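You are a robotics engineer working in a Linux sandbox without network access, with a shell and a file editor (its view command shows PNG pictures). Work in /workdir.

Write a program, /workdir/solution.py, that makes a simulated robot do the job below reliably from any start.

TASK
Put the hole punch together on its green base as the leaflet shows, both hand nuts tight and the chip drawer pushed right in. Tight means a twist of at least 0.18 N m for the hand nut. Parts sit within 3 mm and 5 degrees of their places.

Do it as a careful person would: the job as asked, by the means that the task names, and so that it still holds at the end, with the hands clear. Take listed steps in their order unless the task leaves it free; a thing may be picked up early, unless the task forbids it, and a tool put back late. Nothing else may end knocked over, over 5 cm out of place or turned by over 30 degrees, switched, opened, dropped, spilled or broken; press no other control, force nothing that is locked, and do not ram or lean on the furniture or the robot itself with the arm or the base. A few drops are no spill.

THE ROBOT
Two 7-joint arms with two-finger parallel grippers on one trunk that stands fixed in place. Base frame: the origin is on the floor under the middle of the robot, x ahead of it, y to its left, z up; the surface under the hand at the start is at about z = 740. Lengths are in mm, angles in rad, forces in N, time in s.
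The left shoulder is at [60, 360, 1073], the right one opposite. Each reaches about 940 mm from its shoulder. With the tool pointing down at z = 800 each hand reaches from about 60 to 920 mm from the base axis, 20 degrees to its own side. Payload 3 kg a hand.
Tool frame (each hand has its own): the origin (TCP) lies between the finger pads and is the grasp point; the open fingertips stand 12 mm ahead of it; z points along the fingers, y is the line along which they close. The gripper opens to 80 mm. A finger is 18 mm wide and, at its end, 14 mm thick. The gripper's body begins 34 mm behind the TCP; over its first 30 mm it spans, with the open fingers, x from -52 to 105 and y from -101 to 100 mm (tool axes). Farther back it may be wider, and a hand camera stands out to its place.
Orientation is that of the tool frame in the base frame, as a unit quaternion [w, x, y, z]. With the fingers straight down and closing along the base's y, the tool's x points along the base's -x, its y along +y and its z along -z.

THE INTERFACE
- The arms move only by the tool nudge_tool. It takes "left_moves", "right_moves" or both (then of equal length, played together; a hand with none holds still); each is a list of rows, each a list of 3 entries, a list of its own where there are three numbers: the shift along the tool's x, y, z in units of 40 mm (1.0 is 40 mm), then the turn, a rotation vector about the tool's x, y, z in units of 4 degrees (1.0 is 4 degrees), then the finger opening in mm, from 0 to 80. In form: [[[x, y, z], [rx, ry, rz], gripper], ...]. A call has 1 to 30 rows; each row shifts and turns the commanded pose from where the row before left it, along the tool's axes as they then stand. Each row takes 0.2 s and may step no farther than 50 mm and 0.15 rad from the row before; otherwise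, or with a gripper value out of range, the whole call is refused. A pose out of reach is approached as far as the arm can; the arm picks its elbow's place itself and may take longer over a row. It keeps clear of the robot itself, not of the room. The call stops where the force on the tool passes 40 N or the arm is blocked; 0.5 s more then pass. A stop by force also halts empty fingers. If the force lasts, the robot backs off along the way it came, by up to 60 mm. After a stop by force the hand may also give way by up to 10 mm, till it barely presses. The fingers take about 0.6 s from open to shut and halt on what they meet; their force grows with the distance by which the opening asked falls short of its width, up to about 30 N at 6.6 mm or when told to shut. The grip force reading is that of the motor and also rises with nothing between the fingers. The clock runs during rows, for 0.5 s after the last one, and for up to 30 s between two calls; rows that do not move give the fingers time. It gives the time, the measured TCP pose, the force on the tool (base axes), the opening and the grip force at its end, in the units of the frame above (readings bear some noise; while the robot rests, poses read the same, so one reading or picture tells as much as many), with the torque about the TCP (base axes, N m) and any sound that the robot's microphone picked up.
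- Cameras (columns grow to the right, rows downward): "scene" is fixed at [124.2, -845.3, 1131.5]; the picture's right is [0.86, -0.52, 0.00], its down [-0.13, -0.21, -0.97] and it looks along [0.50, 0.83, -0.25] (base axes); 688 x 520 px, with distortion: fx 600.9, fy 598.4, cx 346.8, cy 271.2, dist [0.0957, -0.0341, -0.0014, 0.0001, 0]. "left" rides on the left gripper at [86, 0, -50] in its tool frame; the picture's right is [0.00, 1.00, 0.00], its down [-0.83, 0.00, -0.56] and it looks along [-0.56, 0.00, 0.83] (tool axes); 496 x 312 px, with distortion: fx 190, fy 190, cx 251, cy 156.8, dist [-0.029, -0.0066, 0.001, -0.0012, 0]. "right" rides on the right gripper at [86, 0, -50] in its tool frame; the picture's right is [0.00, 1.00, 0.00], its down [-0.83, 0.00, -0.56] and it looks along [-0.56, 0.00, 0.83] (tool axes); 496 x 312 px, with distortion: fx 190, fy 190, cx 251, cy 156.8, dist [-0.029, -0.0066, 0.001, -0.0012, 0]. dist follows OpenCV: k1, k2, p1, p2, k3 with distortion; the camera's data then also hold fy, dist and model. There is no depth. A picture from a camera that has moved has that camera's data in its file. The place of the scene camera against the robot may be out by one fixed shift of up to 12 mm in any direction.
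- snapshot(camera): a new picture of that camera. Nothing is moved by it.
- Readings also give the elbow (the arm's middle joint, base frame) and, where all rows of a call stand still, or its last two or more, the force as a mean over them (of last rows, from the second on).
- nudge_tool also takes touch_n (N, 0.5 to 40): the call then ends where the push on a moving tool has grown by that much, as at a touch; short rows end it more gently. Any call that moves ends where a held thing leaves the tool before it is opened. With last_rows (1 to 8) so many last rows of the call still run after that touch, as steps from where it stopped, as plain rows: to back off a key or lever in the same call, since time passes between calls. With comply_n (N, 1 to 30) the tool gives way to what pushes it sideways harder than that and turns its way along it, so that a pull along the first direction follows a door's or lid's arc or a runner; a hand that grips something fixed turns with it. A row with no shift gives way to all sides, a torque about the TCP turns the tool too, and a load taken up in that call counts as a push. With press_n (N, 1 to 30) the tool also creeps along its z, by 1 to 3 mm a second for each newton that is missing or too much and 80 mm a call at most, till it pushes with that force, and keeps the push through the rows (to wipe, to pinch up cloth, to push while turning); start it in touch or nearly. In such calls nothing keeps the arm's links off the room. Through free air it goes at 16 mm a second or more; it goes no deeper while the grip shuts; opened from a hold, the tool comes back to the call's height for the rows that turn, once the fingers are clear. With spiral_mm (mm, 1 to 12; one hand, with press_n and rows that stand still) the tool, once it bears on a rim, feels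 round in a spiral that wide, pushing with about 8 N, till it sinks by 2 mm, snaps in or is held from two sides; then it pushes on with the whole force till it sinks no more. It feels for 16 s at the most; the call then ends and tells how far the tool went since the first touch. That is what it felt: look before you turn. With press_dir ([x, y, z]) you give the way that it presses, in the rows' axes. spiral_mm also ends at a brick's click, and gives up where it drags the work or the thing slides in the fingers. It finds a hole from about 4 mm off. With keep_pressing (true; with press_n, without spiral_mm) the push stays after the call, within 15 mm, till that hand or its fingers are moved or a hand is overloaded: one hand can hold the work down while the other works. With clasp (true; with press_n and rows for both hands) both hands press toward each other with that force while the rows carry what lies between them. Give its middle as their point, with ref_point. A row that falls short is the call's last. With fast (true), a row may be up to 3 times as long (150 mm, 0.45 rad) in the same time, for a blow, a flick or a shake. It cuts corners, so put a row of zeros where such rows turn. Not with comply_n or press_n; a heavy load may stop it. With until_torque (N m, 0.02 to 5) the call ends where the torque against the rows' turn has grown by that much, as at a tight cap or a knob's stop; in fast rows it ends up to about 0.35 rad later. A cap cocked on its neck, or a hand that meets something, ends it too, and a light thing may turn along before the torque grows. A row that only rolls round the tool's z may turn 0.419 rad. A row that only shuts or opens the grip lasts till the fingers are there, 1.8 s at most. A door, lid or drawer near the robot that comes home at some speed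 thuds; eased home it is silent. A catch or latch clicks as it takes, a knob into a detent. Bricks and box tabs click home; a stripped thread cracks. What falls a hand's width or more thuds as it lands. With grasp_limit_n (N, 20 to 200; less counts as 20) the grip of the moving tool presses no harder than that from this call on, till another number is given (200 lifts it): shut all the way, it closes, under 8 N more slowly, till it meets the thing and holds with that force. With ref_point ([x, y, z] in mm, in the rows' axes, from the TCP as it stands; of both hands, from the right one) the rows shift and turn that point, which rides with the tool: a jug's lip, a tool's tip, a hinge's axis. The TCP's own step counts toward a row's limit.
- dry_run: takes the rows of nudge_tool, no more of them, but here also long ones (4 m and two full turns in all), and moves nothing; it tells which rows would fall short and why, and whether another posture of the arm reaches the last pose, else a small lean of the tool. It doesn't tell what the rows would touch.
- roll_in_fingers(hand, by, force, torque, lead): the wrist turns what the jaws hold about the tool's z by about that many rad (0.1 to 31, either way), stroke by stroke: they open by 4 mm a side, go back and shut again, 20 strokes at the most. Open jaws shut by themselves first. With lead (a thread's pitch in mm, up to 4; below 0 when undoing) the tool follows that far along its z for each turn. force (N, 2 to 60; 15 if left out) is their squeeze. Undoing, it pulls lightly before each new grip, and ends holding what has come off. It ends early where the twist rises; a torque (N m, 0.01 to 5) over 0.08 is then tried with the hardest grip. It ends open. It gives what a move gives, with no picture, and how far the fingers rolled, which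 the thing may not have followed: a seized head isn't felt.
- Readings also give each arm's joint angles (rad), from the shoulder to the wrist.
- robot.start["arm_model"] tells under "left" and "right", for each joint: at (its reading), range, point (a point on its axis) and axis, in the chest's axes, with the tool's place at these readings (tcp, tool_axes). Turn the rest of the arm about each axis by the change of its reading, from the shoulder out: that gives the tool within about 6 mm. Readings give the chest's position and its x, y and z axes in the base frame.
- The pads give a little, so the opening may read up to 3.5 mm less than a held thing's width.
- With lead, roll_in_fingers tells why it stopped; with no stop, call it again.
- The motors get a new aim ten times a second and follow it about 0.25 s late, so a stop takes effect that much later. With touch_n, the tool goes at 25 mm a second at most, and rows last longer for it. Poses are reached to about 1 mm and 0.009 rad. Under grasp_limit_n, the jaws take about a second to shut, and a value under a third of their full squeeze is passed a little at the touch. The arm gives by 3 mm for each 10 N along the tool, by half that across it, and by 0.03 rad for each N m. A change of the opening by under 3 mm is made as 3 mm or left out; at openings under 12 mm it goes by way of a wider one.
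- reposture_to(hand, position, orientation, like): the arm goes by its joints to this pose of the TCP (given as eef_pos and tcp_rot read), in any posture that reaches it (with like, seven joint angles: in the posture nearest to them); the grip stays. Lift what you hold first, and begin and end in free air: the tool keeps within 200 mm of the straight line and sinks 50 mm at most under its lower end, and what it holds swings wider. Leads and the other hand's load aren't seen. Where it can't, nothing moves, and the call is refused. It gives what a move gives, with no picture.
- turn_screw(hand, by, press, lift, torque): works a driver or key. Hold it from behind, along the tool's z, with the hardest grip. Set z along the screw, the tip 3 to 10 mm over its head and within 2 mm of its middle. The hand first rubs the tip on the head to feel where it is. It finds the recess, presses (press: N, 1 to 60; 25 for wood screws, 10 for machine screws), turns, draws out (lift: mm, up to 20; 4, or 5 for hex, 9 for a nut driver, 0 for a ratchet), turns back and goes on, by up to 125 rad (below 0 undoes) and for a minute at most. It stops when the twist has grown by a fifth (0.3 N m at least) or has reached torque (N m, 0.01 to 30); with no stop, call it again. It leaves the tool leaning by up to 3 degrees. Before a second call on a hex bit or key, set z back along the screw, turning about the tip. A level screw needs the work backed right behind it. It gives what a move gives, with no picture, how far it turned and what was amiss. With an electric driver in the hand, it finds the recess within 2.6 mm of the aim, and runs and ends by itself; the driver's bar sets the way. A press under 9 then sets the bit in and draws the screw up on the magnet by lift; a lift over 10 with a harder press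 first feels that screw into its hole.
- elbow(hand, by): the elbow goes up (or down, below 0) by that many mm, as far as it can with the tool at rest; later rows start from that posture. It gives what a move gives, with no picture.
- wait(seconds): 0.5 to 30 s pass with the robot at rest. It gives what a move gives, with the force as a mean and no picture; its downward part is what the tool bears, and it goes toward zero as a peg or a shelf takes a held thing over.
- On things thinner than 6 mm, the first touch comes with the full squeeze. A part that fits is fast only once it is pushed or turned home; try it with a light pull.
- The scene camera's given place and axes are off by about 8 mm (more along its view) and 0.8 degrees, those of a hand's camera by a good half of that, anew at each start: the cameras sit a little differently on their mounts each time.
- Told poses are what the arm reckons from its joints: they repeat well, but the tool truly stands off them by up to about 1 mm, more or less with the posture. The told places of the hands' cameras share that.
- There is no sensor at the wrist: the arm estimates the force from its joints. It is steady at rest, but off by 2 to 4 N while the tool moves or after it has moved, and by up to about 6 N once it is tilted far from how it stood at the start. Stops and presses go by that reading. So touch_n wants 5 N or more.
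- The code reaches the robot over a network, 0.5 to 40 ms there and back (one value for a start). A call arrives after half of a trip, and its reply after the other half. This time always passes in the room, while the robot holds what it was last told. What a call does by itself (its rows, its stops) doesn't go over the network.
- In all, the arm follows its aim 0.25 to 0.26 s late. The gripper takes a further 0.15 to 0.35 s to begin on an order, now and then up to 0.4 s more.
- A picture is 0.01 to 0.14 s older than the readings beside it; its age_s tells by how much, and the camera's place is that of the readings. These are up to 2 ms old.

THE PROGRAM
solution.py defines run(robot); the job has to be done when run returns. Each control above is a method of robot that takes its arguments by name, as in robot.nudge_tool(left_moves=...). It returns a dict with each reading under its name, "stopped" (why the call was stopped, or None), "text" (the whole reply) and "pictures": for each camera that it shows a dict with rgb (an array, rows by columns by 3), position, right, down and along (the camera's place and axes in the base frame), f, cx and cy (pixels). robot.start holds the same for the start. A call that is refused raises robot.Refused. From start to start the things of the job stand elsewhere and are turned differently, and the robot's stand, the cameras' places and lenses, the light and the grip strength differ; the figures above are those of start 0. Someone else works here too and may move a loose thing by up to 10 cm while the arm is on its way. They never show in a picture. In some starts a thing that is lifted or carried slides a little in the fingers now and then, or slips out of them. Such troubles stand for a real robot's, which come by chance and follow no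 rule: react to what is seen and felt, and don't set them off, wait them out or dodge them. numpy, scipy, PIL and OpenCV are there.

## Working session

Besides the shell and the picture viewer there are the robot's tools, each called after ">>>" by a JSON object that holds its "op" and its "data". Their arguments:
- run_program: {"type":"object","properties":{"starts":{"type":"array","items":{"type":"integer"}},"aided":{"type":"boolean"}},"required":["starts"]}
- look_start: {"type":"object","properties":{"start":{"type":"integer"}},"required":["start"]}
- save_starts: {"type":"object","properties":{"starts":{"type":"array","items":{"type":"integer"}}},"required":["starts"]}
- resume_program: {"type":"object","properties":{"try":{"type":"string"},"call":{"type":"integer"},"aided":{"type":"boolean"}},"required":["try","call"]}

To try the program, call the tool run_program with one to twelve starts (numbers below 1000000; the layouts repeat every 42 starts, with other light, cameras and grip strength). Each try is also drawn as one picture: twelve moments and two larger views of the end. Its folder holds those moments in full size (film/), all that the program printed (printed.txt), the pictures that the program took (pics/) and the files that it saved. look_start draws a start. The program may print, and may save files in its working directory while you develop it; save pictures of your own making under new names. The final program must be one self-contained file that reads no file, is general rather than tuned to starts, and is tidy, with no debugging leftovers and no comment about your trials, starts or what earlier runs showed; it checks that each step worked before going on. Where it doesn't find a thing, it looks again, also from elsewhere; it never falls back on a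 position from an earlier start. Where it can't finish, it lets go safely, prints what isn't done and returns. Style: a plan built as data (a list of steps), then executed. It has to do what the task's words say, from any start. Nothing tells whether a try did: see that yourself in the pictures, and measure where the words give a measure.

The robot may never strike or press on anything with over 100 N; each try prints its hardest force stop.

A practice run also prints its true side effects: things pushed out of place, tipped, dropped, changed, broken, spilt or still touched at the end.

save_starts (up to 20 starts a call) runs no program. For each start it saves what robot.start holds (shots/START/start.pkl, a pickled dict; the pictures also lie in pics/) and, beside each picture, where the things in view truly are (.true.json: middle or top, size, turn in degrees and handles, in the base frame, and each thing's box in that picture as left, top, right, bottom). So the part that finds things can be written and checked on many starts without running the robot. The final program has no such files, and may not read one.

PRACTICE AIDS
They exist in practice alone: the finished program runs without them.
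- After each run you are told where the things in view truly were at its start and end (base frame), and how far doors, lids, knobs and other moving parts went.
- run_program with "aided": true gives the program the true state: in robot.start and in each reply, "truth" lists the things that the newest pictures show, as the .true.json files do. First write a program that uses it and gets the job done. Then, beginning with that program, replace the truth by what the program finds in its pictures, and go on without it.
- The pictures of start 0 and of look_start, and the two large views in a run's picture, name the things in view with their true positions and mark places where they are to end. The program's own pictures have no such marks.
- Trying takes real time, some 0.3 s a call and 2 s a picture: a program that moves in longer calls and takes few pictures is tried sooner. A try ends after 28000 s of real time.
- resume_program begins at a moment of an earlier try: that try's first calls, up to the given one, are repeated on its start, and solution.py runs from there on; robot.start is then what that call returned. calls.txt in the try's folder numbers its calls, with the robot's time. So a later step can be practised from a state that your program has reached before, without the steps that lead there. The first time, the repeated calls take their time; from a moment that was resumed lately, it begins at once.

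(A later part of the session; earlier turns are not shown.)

```bash
cd /workdir; ps aux | grep det.py | head; wc -l det.txt; tail -70 det.txt; ls scenes | wc -l; wc -l src/*.py
```

```text
agent     4266  0.0  0.0   4320  2620 ?        S    04:47   0:00 grep det.py
0 det.txt
2
   19 src/00_head.py
   60 src/10_geometry.py
  175 src/15_solids.py
   95 src/20_arm.py
  133 src/30_camera.py
   54 src/35_hand.py
  138 src/40_fit.py
  164 src/45_find.py
  838 total
```

```bash
cd /workdir; cat src/00_head.py src/10_geometry.py src/15_solids.py
```

```text
"""Puts the four-hole punch together on its green base, in the order of the leaflet.

Lengths are in mm and angles in degrees unless named otherwise. A pose is a 4 x 4 matrix.
The frame of a part has z up as the part sits in the punch, x along the row of pins and y
toward the back of the punch.
"""
import copy
import functools
import itertools
from dataclasses import dataclass, field

import cv2
import numpy as np
from scipy import ndimage, signal
from scipy.spatial.transform import Rotation

X, Y, Z = np.eye(3)
SIDES = ("left", "right")
TABLE = 740.0


# ---------------------------------------------------------------- poses

def shift(x=0.0, y=0.0, z=0.0):
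    pose = np.eye(4)
    pose[:3, 3] = x, y, z
    return pose


def spin(axis, degrees=1.0):
    """The rotation by the vector axis * degrees."""
    pose = np.eye(4)
    pose[:3, :3] = cv2.Rodrigues(np.radians(np.asarray(axis, float) * degrees))[0]
    return pose


def placed(pose, position):
    return np.c_[pose[:, :3], [*position, 1.0]]


def inverse(pose):
    return np.linalg.inv(pose)


def apply(pose, points):
    return np.asarray(points) @ pose[:3, :3].T + pose[:3, 3]


def unit(vectors):
    return vectors / np.maximum(np.linalg.norm(vectors, axis=-1, keepdims=True), 1e-9)


def turn_vector(pose):
    return Rotation.from_matrix(pose[..., :3, :3]).as_rotvec(degrees=True)


def angle_between(a, b):
    return np.degrees(np.arccos(np.clip(unit(a) @ unit(b), -1, 1)))


def distance(a, b):
    return np.linalg.norm(a[:3, 3] - b[:3, 3])


def bearing(vector):
    return np.degrees(np.arctan2(vector[1], vector[0]))


def wrapped(degrees):
    return (degrees + 180) % 360 - 180


def swing(start, end):
    """The shortest rotation that takes one direction to another."""
    axis = np.cross(start, end)
    return spin(unit(axis) if np.linalg.norm(axis) > 1e-9 else X, angle_between(start, end))


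DOWN = spin(Y, 180)


# ---------------------------------------------------------------- shapes

@dataclass
class Solid:
    """A box or an upright cylinder in the frame of its part. A hole has only its top rim seen."""
    pose: np.ndarray
    half: np.ndarray
    round: bool
    colour: str

    def corners(self):
        return self.filling(self.half.min() if self.round else 1e4)

    def edges(self, pitch):
        """Rows of: a point on an edge, the edge's direction and the normals of its two faces."""
        sides = 24 if self.round else 4
        turns = (np.arange(sides + 1) + 0.5) * 2 * np.pi / sides
        ring = np.c_[np.cos(turns), np.sin(turns), 0 * turns]
        corners = (ring * 1.005 if self.round else np.sign(ring)) * self.half
        normals = unit(np.cross(np.diff(corners, axis=0), Z))
        top, rows = Z * self.half, []
        for i, normal in enumerate(normals):
            for a, b, other in ((corners[i] + top, corners[i + 1] + top, Z),
                                (corners[i] - top, corners[i + 1] - top, -Z),
                                (corners[i] - top, corners[i] + top, normals[i - 1])):
                count = max(1, int(np.linalg.norm(b - a) / pitch))
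                rows += [(a + (b - a) * (k + 1) / (count + 1), unit(b - a), normal, other) for k in range(count)]
        rows = np.array(rows) @ self.pose[:3, :3].T
        rows[:, 0] += self.pose[:3, 3]
        return rows

    def filling(self, pitch):
        """Points that fill the solid up to its faces."""
        grid = np.stack(np.meshgrid(*[np.linspace(-1, 1, 2 + int(2 * h / pitch)) for h in self.half]), -1).reshape(-1, 3)
        if self.round:
            grid[:, :2] *= np.abs(grid[:, :2]).max(axis=1, keepdims=True) / np.hypot(*grid[:, :2].T)[:, None].clip(1e-9)
        return apply(self.pose, grid * self.half)


def box(x, y, z, colour=""):
    return Solid(shift(*np.mean([x, y, z], axis=1)), np.ptp([x, y, z], axis=1) / 2, False, colour)


def rod(x, y, diameter, z, colour=""):
    return Solid(shift(x, y, np.mean(z)), np.array([diameter, diameter, np.ptp(z)]) / 2, True, colour)


class Solids:
    """Solids put in their places, for questions about many points at once."""

    def __init__(self, groups):
        pairs = [(pose, solid) for pose, solids in groups for solid in solids]
        self.frames = inverse(np.reshape([pose @ solid.pose for pose, solid in pairs], (-1, 4, 4)))
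        self.half = np.reshape([solid.half for _, solid in pairs], (-1, 1, 3))
        self.round = np.array([solid.round for _, solid in pairs], bool)

    def local(self, points):
        return points @ self.frames[:, :3, :3].transpose(0, 2, 1) + self.frames[:, None, :3, 3]

    def crossed(self, starts, ends):
        return self.entries(starts, ends) < 1

    def entries(self, starts, ends):
        """For each line from a start to its end: the share of the way up to the first solid, or 1."""
        origin = self.local(starts) / self.half
        way = self.local(np.atleast_2d(ends)) / self.half - origin + 1e-9
        first, second = (-1 - origin) / way, (1 - origin) / way
        near, far = np.minimum(first, second).max(axis=2), np.maximum(first, second).min(axis=2)
        origin, way = origin[self.round, :, :2], way[self.round, :, :2]
        a, b, c = (way * way).sum(2), (way * origin).sum(2), (origin * origin).sum(2) - 1
        root = np.sqrt(np.maximum(b * b - a * c, 0))
        near[self.round] = np.maximum(near[self.round], (-b - root) / a)
        far[self.round] = np.minimum(far[self.round], (-b + root) / a)
        return np.where((near < far) & (far > 0), near, 1).min(axis=0, initial=1)

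    def gaps(self, points):
        """The distance of each point from the nearest solid, below 0 inside it."""
        local = np.abs(self.local(points))
        local[self.round, :, 0] = np.hypot(local[self.round, :, 0], local[self.round, :, 1])
        local[self.round, :, 1] = 0
        beyond = local - self.half
        gaps = np.linalg.norm(np.maximum(beyond, 0), axis=2) + np.minimum(beyond.max(axis=2), 0)
        return gaps.min(axis=0, initial=1e3)


class Kind:
    """The shape of one sort of thing."""

    def __init__(self, name, solids, holes=(), pitch=4.0, lies=(0,), lifts=(0, 8), lookalikes=()):
        """lies: the tilts about x in which it may rest; lifts: the heights of what it may rest on;
        lookalikes: turns that hardly change its look from above."""
        self.lookalikes = lookalikes
        self.name, self.solids, self.holes, self.lies, self.lifts = name, solids, holes, lies, lifts
        self.round = all(solid.round and not solid.pose[:2, 3].any() for solid in solids)
        self.colour = solids[0].colour
        self.points = np.concatenate([solid.filling(pitch) for solid in solids])
        cores = [apply(solid.pose, apply(inverse(solid.pose), solid.filling(pitch)) * (1 - 1.2 / solid.half).clip(0.3))
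                 for solid in solids if solid.colour == self.colour]
        self.core = np.random.default_rng(0).permutation(np.concatenate(cores))[:120]
        self.middle = (self.points.min(axis=0) + self.points.max(axis=0)) / 2
        self.radius = np.linalg.norm(self.points - self.middle, axis=1).max()
        rims = [hole.edges(pitch) for hole in holes]
        rims = [rim[rim[:, 3, 2] > 0.5] * [[1], [1], [-1], [1]] for rim in rims]
        edges = [solid.edges(pitch) for solid in solids] + rims
        self.edges = np.concatenate(edges)
        self.edge_colours = np.repeat([solid.colour for solid in (*solids, *holes)], [len(e) for e in edges])
        self.rim = np.arange(len(self.edges)) >= len(self.edges) - sum(map(len, rims))

    def keep_edges(self, chosen):
        self.edges, self.edge_colours, self.rim = self.edges[chosen], self.edge_colours[chosen], self.rim[chosen]


@dataclass(eq=False)
class Thing:
    kind: Kind
    pose: np.ndarray
    support: float = 0.0

    @property
    def middle(self):
        return apply(self.pose, self.kind.middle)

    def tops(self):
        """The corner of the thing's footprint, and its height there for every square millimetre."""
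        points = apply(self.pose, self.kind.points)
        low, high = points.min(axis=0).astype(int) - 1, points.max(axis=0).astype(int) + 3
        above = np.mgrid[low[0]:high[0], low[1]:high[1], high[2]:high[2] + 1].reshape(3, -1).T
        depth = high[2] - TABLE
        heights = high[2] - depth * solids_of([self]).entries(above, above - depth * Z)
        return low[:2], heights.reshape(high[:2] - low[:2]).astype(np.float32)


def solids_of(things):
    return Solids([(thing.pose, thing.kind.solids) for thing in things])


REVERSED = [(0, 0, 180)]
PROPPED = [(22, 0, 0), (-22, 0, 0), (0, 22, 0), (0, -22, 0)]
ROW = [(x, -10) for x in (-48, -16, 16, 48)]
STUDS = [(-78, 12), (78, 12)]
POSTS = [(-32, 12), (32, 12)]

BASE = Kind("base", [box((-107.8, 107.8), (-44.8, 44.8), (0.4, 28), "green"),
                     *[rod(x, y, 8, (28, 70), "steel") for x, y in STUDS]],
            [rod(x, y, 8, (20, 28), "green") for x, y in ROW], pitch=5, lifts=(0,), lookalikes=REVERSED)
DIE = Kind("die plate", [box((-90, 90), (-22, 22), (0, 6), "slate")],
           [*[rod(x, y, 6.4, (0, 6), "slate") for x, y in ROW], *[rod(x, y, 8.6, (0, 6), "slate") for x, y in STUDS]],
           lookalikes=REVERSED)
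SPACER = Kind("spacer", [rod(0, 0, 20, (0, 5), "yellow")], [rod(0, 0, 8.6, (0, 5), "yellow")],
              pitch=2.5, lifts=(0, 8, 16))
GUIDE = Kind("guide block", [box((-90, 90), (-22, 22), (0, 18), "steel"),
                             *[rod(x, y, 8, (18, 70), "steel") for x, y in POSTS]],
             [*[rod(x, y, 12.8, (14, 18), "steel") for x, y in ROW],
              *[rod(x, y, 8.6, (0, 18), "steel") for x, y in STUDS]], lookalikes=REVERSED)
NUT = Kind("hand nut", [rod(0, 0, 28, (0, 16), "black")], [rod(0, 0, 8, (0, 16), "black")], pitch=3, lookalikes=PROPPED)
SPRING = Kind("spring", [rod(0, 0, 11.6, (0, 26), "yellow")], pitch=2.5, lies=(0, 90))
PIN = Kind("pin", [rod(0, 0, 14, (40, 49), "steel"), rod(0, 0, 6, (3, 40), "steel"), rod(0, 0, 4.4, (0, 3), "steel")],
           pitch=2.5, lies=(84, 0, 180))
BAR = Kind("press bar", [box((-62, 62), (-11, 11), (0, 12), "red"),
                         *[box((x - 10, x + 10), (11, 31), (0, 12), "red") for x, _ in POSTS],
                         rod(0, 0, 15, (12, 23), "black"), rod(0, 0, 35, (23, 38), "black")],
           [rod(x, 22, 8.6, (0, 12), "red") for x, _ in POSTS])
DRAWER = Kind("chip drawer", [box((-63, 63), (-20, 47), (0, 16), "blue"), box((-12, 12), (-46, -20), (0, 16), "blue")])
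BOARD = Kind("board", [box((-88, 88), (-68, 68), (0, 8), "wood"), box((-82, 82), (34, 58), (8, 28), "wood"),
                       *[rod(x, 0, 6, (8, 20), "steel") for x in (-66, -22, 22, 66)],
                       *[rod(x, -46, 12, (8, 16), "wood") for x in (-66, -22)]],
             [rod(x, 46, 7, (8, 28), "wood") for x in (-66, -22, 22, 66)], pitch=5, lifts=(0,), lookalikes=REVERSED)
REST = Kind("slat rest", [*[box((-51, 51), (y - 6, y + 6), (0, 4), "wood") for y in (-62, 62)],
                          *[box((x - 5, x + 5), (-68, 68), (0, 8), "wood") for x in (-56, 56)]], pitch=5, lifts=(0,))
PADS = Kind("pads", [box((-9.47, 9.47), (y, y + 7.74), (-4.74, 9.33), "black") for y in (-48.74, 41)], pitch=0.4)
PADS.keep_edges(np.abs(PADS.edges[:, 0, 1]) > 42.5)
```

```bash
cd /workdir; cat src/20_arm.py src/30_camera.py src/35_hand.py
```

```text
# ---------------------------------------------------------------- arms

class Kinematics:
    """Forward and inverse kinematics of one arm, for many postures at once."""

    def __init__(self, model, chest):
        self.rest = np.array(model["at"])
        self.low, self.high = np.array(model["range"]).T
        self.points = apply(chest, model["point"])
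        self.axes = unit(np.array(model["axis"]) @ chest[:3, :3].T)
        self.skews = np.array([np.cross(np.eye(3), axis) for axis in self.axes])
        self.tool = chest @ pose_of(model["tcp"], model["tool_axes"])
        self.shoulder = self.points[0]

    def forward(self, joints):
        """The tool's poses, and a point on and the direction of each joint's axis."""
        angles = (joints - self.rest)[..., None, None]
        turns = np.eye(3) + np.sin(angles) * self.skews + (1 - np.cos(angles)) * (self.skews @ self.skews)
        links = np.tile(np.eye(4), (len(joints), 7, 1, 1))
        links[..., :3, :3] = turns
        links[..., :3, 3] = self.points - (turns @ self.points[..., None])[..., 0]
        for i in range(1, 7):
            links[:, i] = links[:, i - 1] @ links[:, i]
        rotations = links[..., :3, :3]
        points = (rotations @ self.points[..., None])[..., 0] + links[..., :3, 3]
        return links[:, 6] @ self.tool, points, (rotations @ self.axes[..., None])[..., 0]

    def converge(self, targets, joints, steps, upright=0.0):
        """Damped least squares; 'upright' draws the elbow into the arm's vertical plane."""
        for step in range(steps + 1):
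            tools, points, axes = self.forward(joints)
            offset = (targets[:, :3, 3] - tools[:, :3, 3]) / 400
            twist = np.radians(turn_vector(targets[:, :3, :3] @ tools[:, :3, :3].transpose(0, 2, 1)))
            error = np.c_[offset, twist]
            if step == steps:
                break
            jacobian = np.concatenate([np.cross(axes, tools[:, None, :3, 3] - points) / 400, axes], axis=2)
            solver = jacobian @ np.linalg.inv(jacobian.transpose(0, 2, 1) @ jacobian + 4e-4 * np.eye(6))
            change = (solver @ error[..., None])[..., 0]
            if upright and step < steps - 6:
                pull = -upright * joints * [0, 0, 1, 0, 0.5, 0, 0]
                change += pull - (solver @ (pull[:, None] @ jacobian).transpose(0, 2, 1))[..., 0]
            change /= np.maximum(1, np.abs(change).max(axis=1, keepdims=True) / 0.4)
            joints = np.clip(joints + change, self.low, self.high)
        return joints, np.linalg.norm(error, axis=1) < 0.003

    def postures(self, targets):
        """Elbow-up postures for these poses, and how much room each leaves at the joints."""
        seeds = np.tile(self.rest, (len(targets), 1))
        sweep = [bearing(t[:3, 3] - self.shoulder) - bearing(self.tool[:3, 3] - self.shoulder) for t in targets]
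        roll = [heading(t) - heading(self.tool) - s for t, s in zip(targets, sweep)]
        seeds[:, 0] += np.radians(sweep) * np.sign(self.axes[0, 2])
        seeds[:, 6] += np.radians(roll) * np.sign(self.axes[6, 2])
        middle = (self.low[6] + self.high[6]) / 2
        seeds[:, 6] = middle + np.radians(wrapped(np.degrees(seeds[:, 6] - middle)))
        joints, reached = self.converge(targets, np.clip(seeds, self.low, self.high), 24, upright=0.3)
        return joints, np.where(reached, self.room(joints), -1.0)

    def room(self, joints):
        """The least angle in rad to a joint's end or to the stretched elbow."""
        ends = np.minimum(joints - self.low, self.high - joints).min(axis=1)
        return np.minimum(ends, joints[:, 3] - 0.55)

    def track(self, joints, path):
        """The postures that the arm passes along a path, or None where it would fall short."""
        passed = [np.array([joints])]
        for pose in path:
            joints, reached = self.converge(pose[None], passed[-1], 4)
            if not reached[0]:
                return None
            passed.append(joints)
        return np.concatenate(passed[1:])


def pose_of(position, axes):
    pose = shift(*position)
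    pose[:3, :3] = Rotation.from_matrix(np.transpose(axes)).as_matrix()
    return pose


def heading(tool):
    """The tool's turn about the vertical, counted from DOWN, with its lean taken out."""
    return bearing((swing(tool[:3, 2], -Z) @ tool)[:3, 0] * -1)


def interpolate(start, end, stride, winding=0):
    """Poses on the straight way from start to end; winding adds whole turns about the vertical."""
    leans = [turn_vector(swing(-Z, pose[:3, 2])) for pose in (start, end)]
    roll = wrapped(heading(end) - heading(start)) + 360 * winding
    turning = np.hypot(roll, np.linalg.norm(leans[1] - leans[0]))
    count = int(max(1, np.ceil(distance(start, end) / stride), np.ceil(turning / 7.0)))
    return [placed(spin(leans[0] + t * (leans[1] - leans[0])) @ spin(Z, heading(start) + t * roll) @ DOWN,
                   start[:3, 3] + t * (end[:3, 3] - start[:3, 3])) for t in np.arange(1, count + 1) / count]


# ---------------------------------------------------------------- pictures

CAMERA = pose_of([86, 0, -50], [[0, 1, 0], [-0.8264, 0, -0.5631], [-0.5631, 0, 0.8264]])

# Colours as ranges of the logarithms of red / green, blue / green and brightness, against the table's.
COLOURS = {
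    "table": [(-0.04, 0.045), (-0.06, 0.048), (-1.0, 0.5)],
    "green": [(-0.5, -0.15), (-0.08, 0.14), (-2, 0.4)],
    "steel": [(-0.14, 0.05), (0.048, 0.23), (-0.85, 1)],
    "slate": [(-0.14, 0.01), (0.07, 0.25), (-1.5, -0.15)],
    "black": [(-0.13, 0.06), (0.02, 0.23), (-3, -0.5)],
    "red": [(0.28, 1.5), (-0.03, 0.24), (-2, 0.5)],
    "blue": [(-0.6, -0.07), (0.27, 0.9), (-2, 0.5)],
    "yellow": [(-0.08, 0.25), (-1.5, -0.245), (-2, 1)],
    "wood": [(0.075, 0.28), (-0.245, -0.03), (-1.4, 0.4)],
}


def likeness(tint, colour):
    """From 0 to 1: how well each tint goes with a colour."""
    low, high = np.array(COLOURS[colour], np.float32).T
    within = np.minimum(tint - low, high - tint) / np.float32([0.04, 0.04, 0.3])
    return np.clip(0.5 + np.minimum(np.minimum(within[..., 0], within[..., 1]), within[..., 2]), 0, 1)


def tints(rgb):
    logs = np.log(rgb.astype(np.float32) + 6)
    return np.stack([logs[..., 0] - logs[..., 1], logs[..., 2] - logs[..., 1], logs.mean(axis=-1)], axis=-1)


def commonest(values, widths):
    """The densest spot of a cloud of values."""
    middle = np.median(values, axis=0)
    for scale in (5, 3, 2, 1, 1, 1):
        weights = np.exp(-0.5 * (((values - middle) / (scale * np.array(widths))) ** 2).sum(axis=1)) + 1e-12
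        middle = weights @ values / weights.sum()
    return middle


def sample(image, pixels):
    """The image's values at pixels given as rows by columns by 2."""
    return cv2.remap(image, pixels.astype(np.float32), None, cv2.INTER_LINEAR, borderMode=cv2.BORDER_REPLICATE)


class View:
    """One picture of a hand camera, with the pose of the tool that took it."""

    def __init__(self, picture, hand):
        self.hand, self.width = hand, hand.width
        self.rgb = cv2.GaussianBlur(picture["rgb"].astype(np.float32), None, 0.6)
        self.told = pose_of(picture["position"], [picture[k] for k in ("right", "down", "along")]) @ inverse(CAMERA)
        self.lens = np.array([[picture["f"], 0, picture["cx"] - 0.5],
                              [0, picture.get("fy", picture["f"]), picture["cy"] - 0.5], [0, 0, 1]])
        self.distortion = np.array(picture["dist"], float)
        self.maps = {}

    @property
    def tool(self):
        return self.hand.offset @ self.told

    @property
    def camera(self):
        return self.tool @ self.hand.mount

    def pixels(self, local):
        """The pixels of points in the camera's frame."""
        x, y = local[..., 0], local[..., 1]
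        depth = np.maximum(local[..., 2], np.hypot(x, y) / 2)
        x, y = x / depth, y / depth
        k1, k2, p1, p2 = self.distortion[:4].tolist()
        (fx, _, cx), (_, fy, cy) = self.lens[:2].tolist()
        r2 = x * x + y * y
        radial = 1 + k1 * r2 + k2 * r2 * r2
        return np.stack([cx + fx * (x * radial + 2 * p1 * x * y + p2 * (r2 + 2 * x * x)),
                         cy + fy * (y * radial + 2 * p2 * x * y + p1 * (r2 + 2 * y * y))], axis=-1)

    def project(self, points):
        return self.pixels(apply(inverse(self.camera), points))

    def rays(self, pixels):
        flat = cv2.undistortPoints(np.reshape(pixels, (-1, 1, 2)).astype(float), self.lens, self.distortion)[:, 0]
        return unit(np.c_[flat, np.ones(len(flat))] @ self.camera[:3, :3].T)

    def at_height(self, pixels, height):
        rays, eye = self.rays(pixels), self.camera[:3, 3]
        return eye + rays * ((height - eye[2]) / np.minimum(rays[:, 2], -1e-3))[:, None]

    def tints(self):
        """Each pixel's tint against that of the table around it."""
        if "tints" not in self.maps:
            tint = (tints(self.rgb) - self.hand.table_tint).astype(np.float32)
            coarse = np.ascontiguousarray(tint[2::4, 2::4])
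            bare = likeness(coarse, "table")[..., None] ** 2 * self.open_pixels()[2::4, 2::4, None]
            around = cv2.GaussianBlur(np.dstack([coarse * bare, bare]), None, 8)
            self.maps["tints"] = tint - cv2.resize(around[..., :3] / (around[..., 3:] + 0.08), tint.shape[1::-1])
        return self.maps["tints"]

    def likeness(self, colour):
        if colour not in self.maps:
            self.maps[colour] = likeness(self.tints(), colour)
        return self.maps[colour]

    def shades(self):
        """Brightness, two colour differences and the likeness to steel: edges are looked for in these."""
        if "shades" not in self.maps:
            red, blue, light = self.hand.table_tint
            balanced = self.rgb / np.exp(light + np.array([red, 0, blue]) - (red + blue) / 3)
            mixed = balanced @ [[0.33, 1.5, 0], [0.33, -1.5, -1.5], [0.33, 0, 1.5]]
            steel = 0.25 * cv2.GaussianBlur(self.likeness("steel"), None, 0.7)
            self.maps["shades"] = np.dstack([mixed, steel]).astype(np.float32)
        return self.maps["shades"]

    def open_pixels(self):
        """1 where the picture shows the room, 0 at its border and on the gripper."""
        if "open" not in self.maps:
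            to_camera = inverse(self.hand.mount)
            mask = np.zeros(self.rgb.shape[:2], np.float32)
            mask[2:min(len(mask) - 2, int(self.pixels(apply(to_camera, [19, 70, -34]))[1])), 2:-2] = 1
            for side, sections in itertools.product((-1, 1), itertools.pairwise(FINGER_SECTIONS)):
                corners = [(x, side * (self.width / 2 + y), z) for z, depth, *ys in sections for x in (-depth, depth) for y in ys]
                outline = cv2.convexHull(self.pixels(apply(to_camera, corners)).astype(np.float32))
                cv2.fillConvexPoly(mask, np.round(outline).astype(np.int32), 0)
            self.maps["open"] = cv2.erode(mask, np.ones((3, 3)))
        return self.maps["open"]

    def shows(self, pixels):
        return sample(self.open_pixels(), pixels.reshape(len(pixels), -1, 2)).reshape(pixels.shape[:-1]) > 0.5


# z, half the depth, and from where to where a finger stands out beyond half the opening
FINGER_SECTIONS = [(11.2, 9, 0.5, 14), (-5.5, 9, 0.5, 16), (-23, 11, 9, 27), (-38, 11, 0, 27)]


# ---------------------------------------------------------------- hands

class Hand:
    """One arm with its gripper and camera."""

    def __init__(self, robot, side):
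        start = robot.start
        self.robot, self.side = robot, side
        self.arm = Kinematics(start["arm_model"][side], pose_of(start["chest position"], start["chest axes"]))
        self.mount, self.offset = CAMERA, np.eye(4)
        self.opening = 80.0
        self.read(start)

    def read(self, reply):
        w, x, y, z = reply[self.side + "_tcp_rot"]
        self.pose = pose_of(reply[self.side + "_eef_pos"], Rotation.from_quat([x, y, z, w]).as_matrix().T)
        self.joints = np.array(reply[self.side + "_joint angles"])
        self.width = reply[self.side + "_width"]
        self.force = np.array(reply[self.side + "_wrist_force"])
        self.torque = np.array(reply[self.side + "_ft_torque"])
        self.stopped = reply["stopped"]

    def follow(self, path, **options):
        """Runs through these poses, one row each; tells whether nothing stopped the hand."""
        steps = [inverse(a) @ b for a, b in zip([self.pose, *path], path)]
        rows = [[(s[:3, 3] / 40).tolist(), (turn_vector(s) / 4).tolist(), float(self.opening)] for s in steps]
        for first in range(0, len(rows), 30):
            self.read(self.robot.nudge_tool(**{self.side + "_moves": rows[first:first + 30]}, **options))
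            if self.stopped:
                return False
        return True

    def slide(self, target, stride=40.0, **options):
        return self.follow(interpolate(self.pose, target, stride), **options)

    def grip(self, opening):
        self.opening = opening
        self.follow([self.pose])

    def reposture(self, target, joints):
        x, y, z, w = Rotation.from_matrix(target[:3, :3]).as_quat()
        try:
            self.read(self.robot.reposture_to(hand=self.side, position=target[:3, 3].tolist(),
                                              orientation=[w, x, y, z], like=joints.tolist()))
        except self.robot.Refused:
            return False
        return not self.stopped

    def look(self):
        view = View(self.robot.snapshot(camera=self.side)["pictures"][self.side], self)
        self.pose = view.tool
        return view
```

```bash
cd /workdir; cat src/40_fit.py src/45_find.py
```

```text
# ---------------------------------------------------------------- fitting shapes to pictures

class Outline:
    """A thing's visible outline in one view, with the edges that the picture has near it."""

    def __init__(self, view, kind, pose, blockers, reach):
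        self.view = view
        eye = view.camera[:3, 3]
        points, tangents, first, second = kind.edges.transpose(1, 0, 2)
        toward = unit(apply(inverse(pose), eye) - points)
        facing = [(normals * toward).sum(axis=1) > 0 for normals in (first, second)]
        keep = np.flatnonzero(np.where(kind.rim, facing[1], facing[0] != facing[1]))
        outward = unit(np.cross(tangents, toward))
        outward *= np.sign((outward * (first + second * ~kind.rim[:, None])).sum(axis=1, keepdims=True))
        pixels = view.project(apply(pose, points))
        keep = keep[view.shows(pixels)[keep]]
        lifted = apply(pose, (points + 0.6 * np.where(kind.rim[:, None], second, outward))[keep])
        keep = keep[~(blockers.crossed(lifted, eye) | Solids([(pose, kind.solids)]).crossed(lifted, eye))]
        self.points, self.anchors, self.kept = points[keep], pixels[keep], keep
        if not len(keep):
            return
        along, across = (view.project(apply(pose, self.points + 0.2 * d[keep])) - self.anchors for d in (tangents, outward))
        along = unit(along)
        self.normals = unit(across - along * (across * along).sum(axis=1, keepdims=True))
        self.find_edges(along, kind.edge_colours[keep], reach)

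    def find_edges(self, along, colours, reach):
        """Along each normal: where the picture has edges, and how much each looks like the thing's own."""
        steps = np.arange(-reach - 2, reach + 2.1, 0.5)
        lines = self.anchors[:, None] + steps[:, None] * self.normals[:, None]
        shades = sum(sample(self.view.shades(), lines + side * along[:, None]) for side in (-0.8, 0, 0.8)) / 3
        slope = np.linalg.norm(shades[:, 2:] - shades[:, :-2], axis=2)
        before, peak, after = slope[:, 2:-4], slope[:, 3:-3], slope[:, 4:-2]
        self.offsets = steps[4:-4] + 0.25 * np.clip((before - after) / (before - 2 * peak + after - 1e-9), -1, 1)
        contrast = peak / (shades[:, 4:-4, 0] + 0.3)
        own = np.zeros(lines.shape[:2])
        for colour in set(colours):
            own[colours == colour] = sample(self.view.likeness(colour), lines[colours == colour])
        inside, outside = np.maximum(own[:, :-8], own[:, 1:-7]), own[:, 8:]
        self.strengths = ((peak > before) & (peak >= after)) * contrast ** 2 / (contrast ** 2 + 0.05 ** 2)
        self.strengths *= (0.1 + 0.9 * inside) * (1 - 0.6 * outside) * self.view.shows(lines[:, 4:-4])

    def shifts(self, in_camera):
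        """How far each outline point moves along its normal with the thing at another pose."""
        return ((self.view.pixels(apply(in_camera, self.points)) - self.anchors) * self.normals).sum(axis=1)

    def pull(self, shifts, blur):
        """The way from each outline point to the edges near it, and the trust in it."""
        gaps = self.offsets - shifts[:, None]
        weights = self.strengths * np.exp(-0.5 * (gaps / blur) ** 2)
        sharpened = weights ** 2
        return (sharpened * gaps).sum(axis=1) / (sharpened.sum(axis=1) + 1e-9), weights.max(axis=1)


def nudged(pose, change, about=(0, 0, 0)):
    """The pose shifted by change[:3] and turned by change[3:] about one of its own points."""
    centre = apply(pose, about)
    return shift(*(centre + change[:3])) @ spin(change[3:6]) @ shift(*-centre) @ pose


def settle(trace, spread, reaches):
    """The values that lay outlines best on their edges, and the share of the outlines that lies on edges.

    trace(values, reach) gives pairs of an outline and a function that tells, for any values,
    the pose of its thing in its camera. The values stay within about their spread.
    """
    spread = np.array(spread, float)
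    values, probes = np.zeros(len(spread)), 0.01 * np.eye(len(spread))[spread > 0]
    for reach in reaches:
        traced = [(outline, pose) for outline, pose in trace(values, reach) if len(outline.points)]
        if not traced:
            return values, 0.0
        slopes = np.concatenate([np.transpose([outline.shifts(pose(values + probe)) - outline.shifts(pose(values))
                                               for probe in probes]) for outline, pose in traced]) / 0.01
        for blur in np.geomspace(reach / 2, max(0.6, reach / 6), 5):
            gaps, trust = np.hstack([outline.pull(outline.shifts(pose(values)), blur) for outline, pose in traced])
            weighted, stiffness = slopes.T * trust / blur ** 2, spread[spread > 0] ** -2
            values[spread > 0] += np.linalg.solve(weighted @ slopes + np.diag(stiffness),
                                                  weighted @ gaps - stiffness * values[spread > 0])
    return values, trust.mean()


def fit(thing, views, others, spread, reaches=(6, 3, 2)):
    """The thing moved to where the views show it."""
    blockers = solids_of(others)

    def pose(values):
        return nudged(thing.pose, values, thing.kind.middle)

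    def trace(values, reach):
        return [(Outline(view, thing.kind, pose(values), blockers, reach),
                 lambda v, back=inverse(view.camera): back @ pose(v)) for view in views]

    values, support = settle(trace, spread, reaches)
    return Thing(thing.kind, pose(values), support)


def calibrate(base, views):
    """Finds the base, each camera's place on its gripper and each arm's offset, all at once.

    The base ties the views together; the finger pads, fully open, tie the camera to the tool.
    """
    hands = list(dict.fromkeys(view.hand for view in views))
    nothing = solids_of([])
    pad_views = []
    for hand in hands:
        own = [view for view in views if view.hand is hand]
        pad_views.append(copy.copy(own[0]))
        pad_views[-1].rgb = np.mean([view.rgb for view in own], axis=0)
        pad_views[-1].maps = {"open": np.ones(own[0].rgb.shape[:2], np.float32)}

    def mounting(values, hand):
        change = values[6 + 9 * hands.index(hand):][:9]
        return shift(*change[6:]), CAMERA @ nudged(np.eye(4), change)

    def base_in_camera(values, view):
        offset, mount = mounting(values, view.hand)
        return inverse(offset @ view.told @ mount) @ nudged(base.pose, values)

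    def adopt(values):
        for hand in hands:
            hand.offset, hand.mount = mounting(values, hand)
        for view in views:
            view.maps.pop("open", None)

    def trace(values, reach):
        adopt(values)
        traced = [(Outline(view, BASE, nudged(base.pose, values), nothing, reach),
                   lambda v, view=view: base_in_camera(v, view)) for view in views]
        return traced + [(Outline(view, PADS, view.tool, nothing, reach),
                          lambda v, view=view: inverse(mounting(v, view.hand)[1])) for view in pad_views if reach < 10]

    spread = [20, 20, 0, 0, 0, 10] + [5, 5, 10, 0.7, 0.7, 0.7, 0.5, 0.5, 0.5] * len(hands)
    values, support = settle(trace, spread, (16, 10, 6, 6, 3, 2))
    adopt(values)
    return Thing(BASE, nudged(base.pose, values), support)


# ---------------------------------------------------------------- finding things

class Area:
    """A level grid over a part of the table; rows run along x, columns along y."""

    def __init__(self, low, high, step=2.0):
        self.low, self.high, self.step = np.array(low[:2], float), np.array(high[:2], float), step
        self.grid = np.mgrid[low[0]:high[0]:step, low[1]:high[1]:step, 0:1][..., 0].transpose(1, 2, 0).copy()

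    def level(self, height):
        return self.grid + height * Z

    def cells(self, points):
        return np.round((points[..., :2] - self.low) / self.step).astype(np.int32)

    def cover(self, image, points, value):
        """Paints the convex hull of the points."""
        cv2.fillConvexPoly(image, cv2.convexHull(np.ascontiguousarray(self.cells(points)[:, ::-1])), value)

    def seen(self, view, colour, height, known):
        """How well each cell at that height goes with the colour in a view, and what the view's word weighs."""
        eye = view.camera[:3, 3]
        local = apply(inverse(view.camera), self.level(height)).astype(np.float32)
        pixels = view.pixels(local)
        weight = sample(view.open_pixels(), pixels)
        for thing in known:
            for solid in thing.kind.solids:
                corners = apply(thing.pose, solid.corners)
                if corners[:, 2].max() > height:
                    corners[:, 2] = corners[:, 2].clip(height, eye[2] - 10)
                    self.cover(weight, eye + (corners - eye) * (eye[2] - height) / (eye[2] - corners[:, 2:]), 0)
        nearness = 200 / np.sqrt(local[..., 0] ** 2 + local[..., 1] ** 2 + local[..., 2] ** 2)
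        return sample(view.likeness(colour), pixels), weight * nearness ** 3

    def blend(self, views, colour, height, known):
        shares, weights = np.array([self.seen(view, colour, height, known) for view in views]).transpose(1, 0, 2, 3)
        return (shares * weights).sum(axis=0) / (weights.sum(axis=0) + 0.02)


def resting(kind, tilt, lift):
    """The pose of a thing that rests with its middle over the origin."""
    pose = spin(X, tilt) @ shift(*-kind.middle)
    return shift(0, 0, TABLE + lift - apply(pose, kind.points)[:, 2].min()) @ pose


def guesses(kind, views, area, known, count):
    """The poses at which the kind's cross-section goes best with the colours seen from above."""
    area = Area(area.low, area.high, 4.0 if kind.radius > 50 else 2.0)
    found, span = [], area.step * np.ceil(kind.radius / area.step + 3)
    around = Area([-span, -span], [span + 1, span + 1], area.step)
    for tilt, lift in itertools.product(kind.lies, kind.lifts):
        rest = resting(kind, tilt, lift)
        height = TABLE + lift + 4 if tilt else min(apply(rest, kind.solids[0].corners)[:, 2].max() - 2, TABLE + lift + 44)
        shares = area.blend(views, kind.colour, height, known)
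        yaws = [0] if kind.round and tilt % 180 == 0 else range(0, 360, 6 if kind.radius > 50 else 12)
        best, best_yaw = np.zeros_like(shares), np.zeros_like(shares)
        for yaw in yaws:
            gaps = Solids([(spin(Z, yaw) @ rest, kind.solids)]).gaps(around.level(height).reshape(-1, 3))
            inside, ring = gaps < 0, (gaps > 1) & (gaps < 3 * area.step)
            stencil = np.float32(inside / inside.sum() - ring / ring.sum()).reshape(around.grid.shape[:2])
            scores = signal.fftconvolve(shares, stencil[::-1, ::-1], "same")
            best_yaw[scores > best] = yaw
            best = np.maximum(best, scores)
        peaks = (best > 0.22) & (best == ndimage.maximum_filter(best, int(kind.radius / area.step) | 1))
        found += [(score, shift(*place) @ spin(Z, yaw) @ rest)
                  for score, place, yaw in zip(best[peaks], area.grid[peaks], best_yaw[peaks])]
    return [Thing(kind, pose) for _, pose in sorted(found, key=lambda guess: -guess[0])[:count]]


def visible_points(thing, view, others):
    """The pixels of those of the thing's inner points that a view shows, and their share of all."""
    points = apply(thing.pose, thing.kind.core)
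    pixels = view.project(points)
    shown = view.shows(pixels) & ~others.crossed(points, view.camera[:3, 3])
    return pixels[shown], shown.mean()


def best_views(thing, views, others, count=4):
    blockers = solids_of(others)
    merits = np.array([visible_points(thing, view, blockers)[1] ** 2 / np.linalg.norm(thing.middle - view.camera[:3, 3])
                       for view in views])
    return [views[i] for i in np.argsort(-merits)[:count] if merits[i] > 0.25 * merits.max()]


def colour_fill(thing, views, others):
    """The share of the thing's place that has its colour; less where it is hardly seen."""
    blockers, filled, weights = solids_of(others), 0.0, 0.2
    for view in views:
        pixels, share = visible_points(thing, view, blockers)
        weight = share * (200 / np.linalg.norm(thing.middle - view.camera[:3, 3])) ** 2
        if share:
            filled += weight * sample(view.likeness(thing.kind.colour), pixels[None]).mean()
            weights += weight
    return filled / weights


def neighbours(thing, things):
    return [other for other in things if other is not thing
            and np.linalg.norm(other.middle - thing.middle) < other.kind.radius + thing.kind.radius + 70]


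def confirm(guess, views, known, spread=(4, 4, 2, 4, 4, 5), reaches=(8, 5, 3, 2)):
    """The guess fitted to the best views; its support then tells both edges and colour."""
    others = neighbours(guess, known)
    thing = fit(guess, best_views(guess, views, others), others, spread, reaches)
    thing.support *= colour_fill(thing, views, others) ** 2
    return thing


def overlap(a, b):
    return (solids_of([a]).gaps(apply(b.pose, b.kind.core)) < 0).mean()


def search(kind, views, area, known, count):
    """Up to so many things of a kind that aren't known yet, the best supported first."""
    tried = []
    for guess in guesses(kind, views, area, known, 3 * count + 3):
        if colour_fill(guess, views, neighbours(guess, known)) > 0.35:
            tried += [confirm(Thing(kind, nudged(guess.pose, np.r_[0, 0, 0, turn], kind.middle)), views, known)
                      for turn in [(0, 0, 0), *kind.lookalikes]]
    found = []
    for thing in sorted(tried, key=lambda t: -t.support):
        if all(overlap(other, thing) < 0.15 for other in neighbours(thing, known + found)):
            found.append(thing)
    return found


def find_clutter(views, area, known):
    """Stand-ins for the larger things on the table that are no part of the punch.

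    Those that reach the back of the area are taken for leaflets on their stands.
    """
    bare = np.zeros(area.grid.shape[:2], np.float32)
    for view in views:
        share, weight = area.seen(view, "table", TABLE, [])
        bare = np.maximum(bare, cv2.blur(share * (weight > 0.03), (3, 3)))
    for thing in known:
        for solid in thing.kind.solids:
            area.cover(bare, apply(thing.pose, solid.corners), 1)
    covered = ndimage.binary_opening(bare < 0.6, np.ones((11, 11)))
    covered |= ndimage.binary_closing(covered, np.ones((9, 9)))
    labels, count = ndimage.label(covered)
    clutter = []
    for region in (labels == label for label in range(1, count + 1)):
        points = area.grid[region][:, :2]
        if region[-1].any():
            columns = np.flatnonzero(region.any(axis=0))
            front = area.grid[region.argmax(axis=0)[columns], columns]
            nearest = front[front[:, 0] <= np.percentile(front[:, 0], 60), :2]
            line = cv2.fitLine(np.float32(nearest), cv2.DIST_L1, 0, 0.01, 0.01)[:, 0]
            pose = shift(*line[2:], TABLE) @ spin(Z, bearing(line) % 180 - 180)
            local = apply(inverse(pose), front)
            ends = local[np.abs(local[:, 1]) < 20, 0]
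            sides = ends.min() - 4, ends.max() + 4
            sheet, lip = box(sides, (0, 340), (-100, 5), "steel"), box(sides, (-3, 30), (0, 16), "steel")
            sheet.pose = spin(X, 55) @ sheet.pose
            clutter.append(Thing(Kind("leaflet", [sheet, lip], pitch=30), pose))
        elif len(points) * area.step ** 2 > 1500:
            middle, size, yaw = cv2.minAreaRect(np.float32(points))
            block = box(*np.outer(size, [-0.5, 0.5]), (0, 45), "wood")
            clutter.append(Thing(Kind("clutter", [block], pitch=30), shift(*middle, TABLE) @ spin(Z, yaw)))
    return clutter
```

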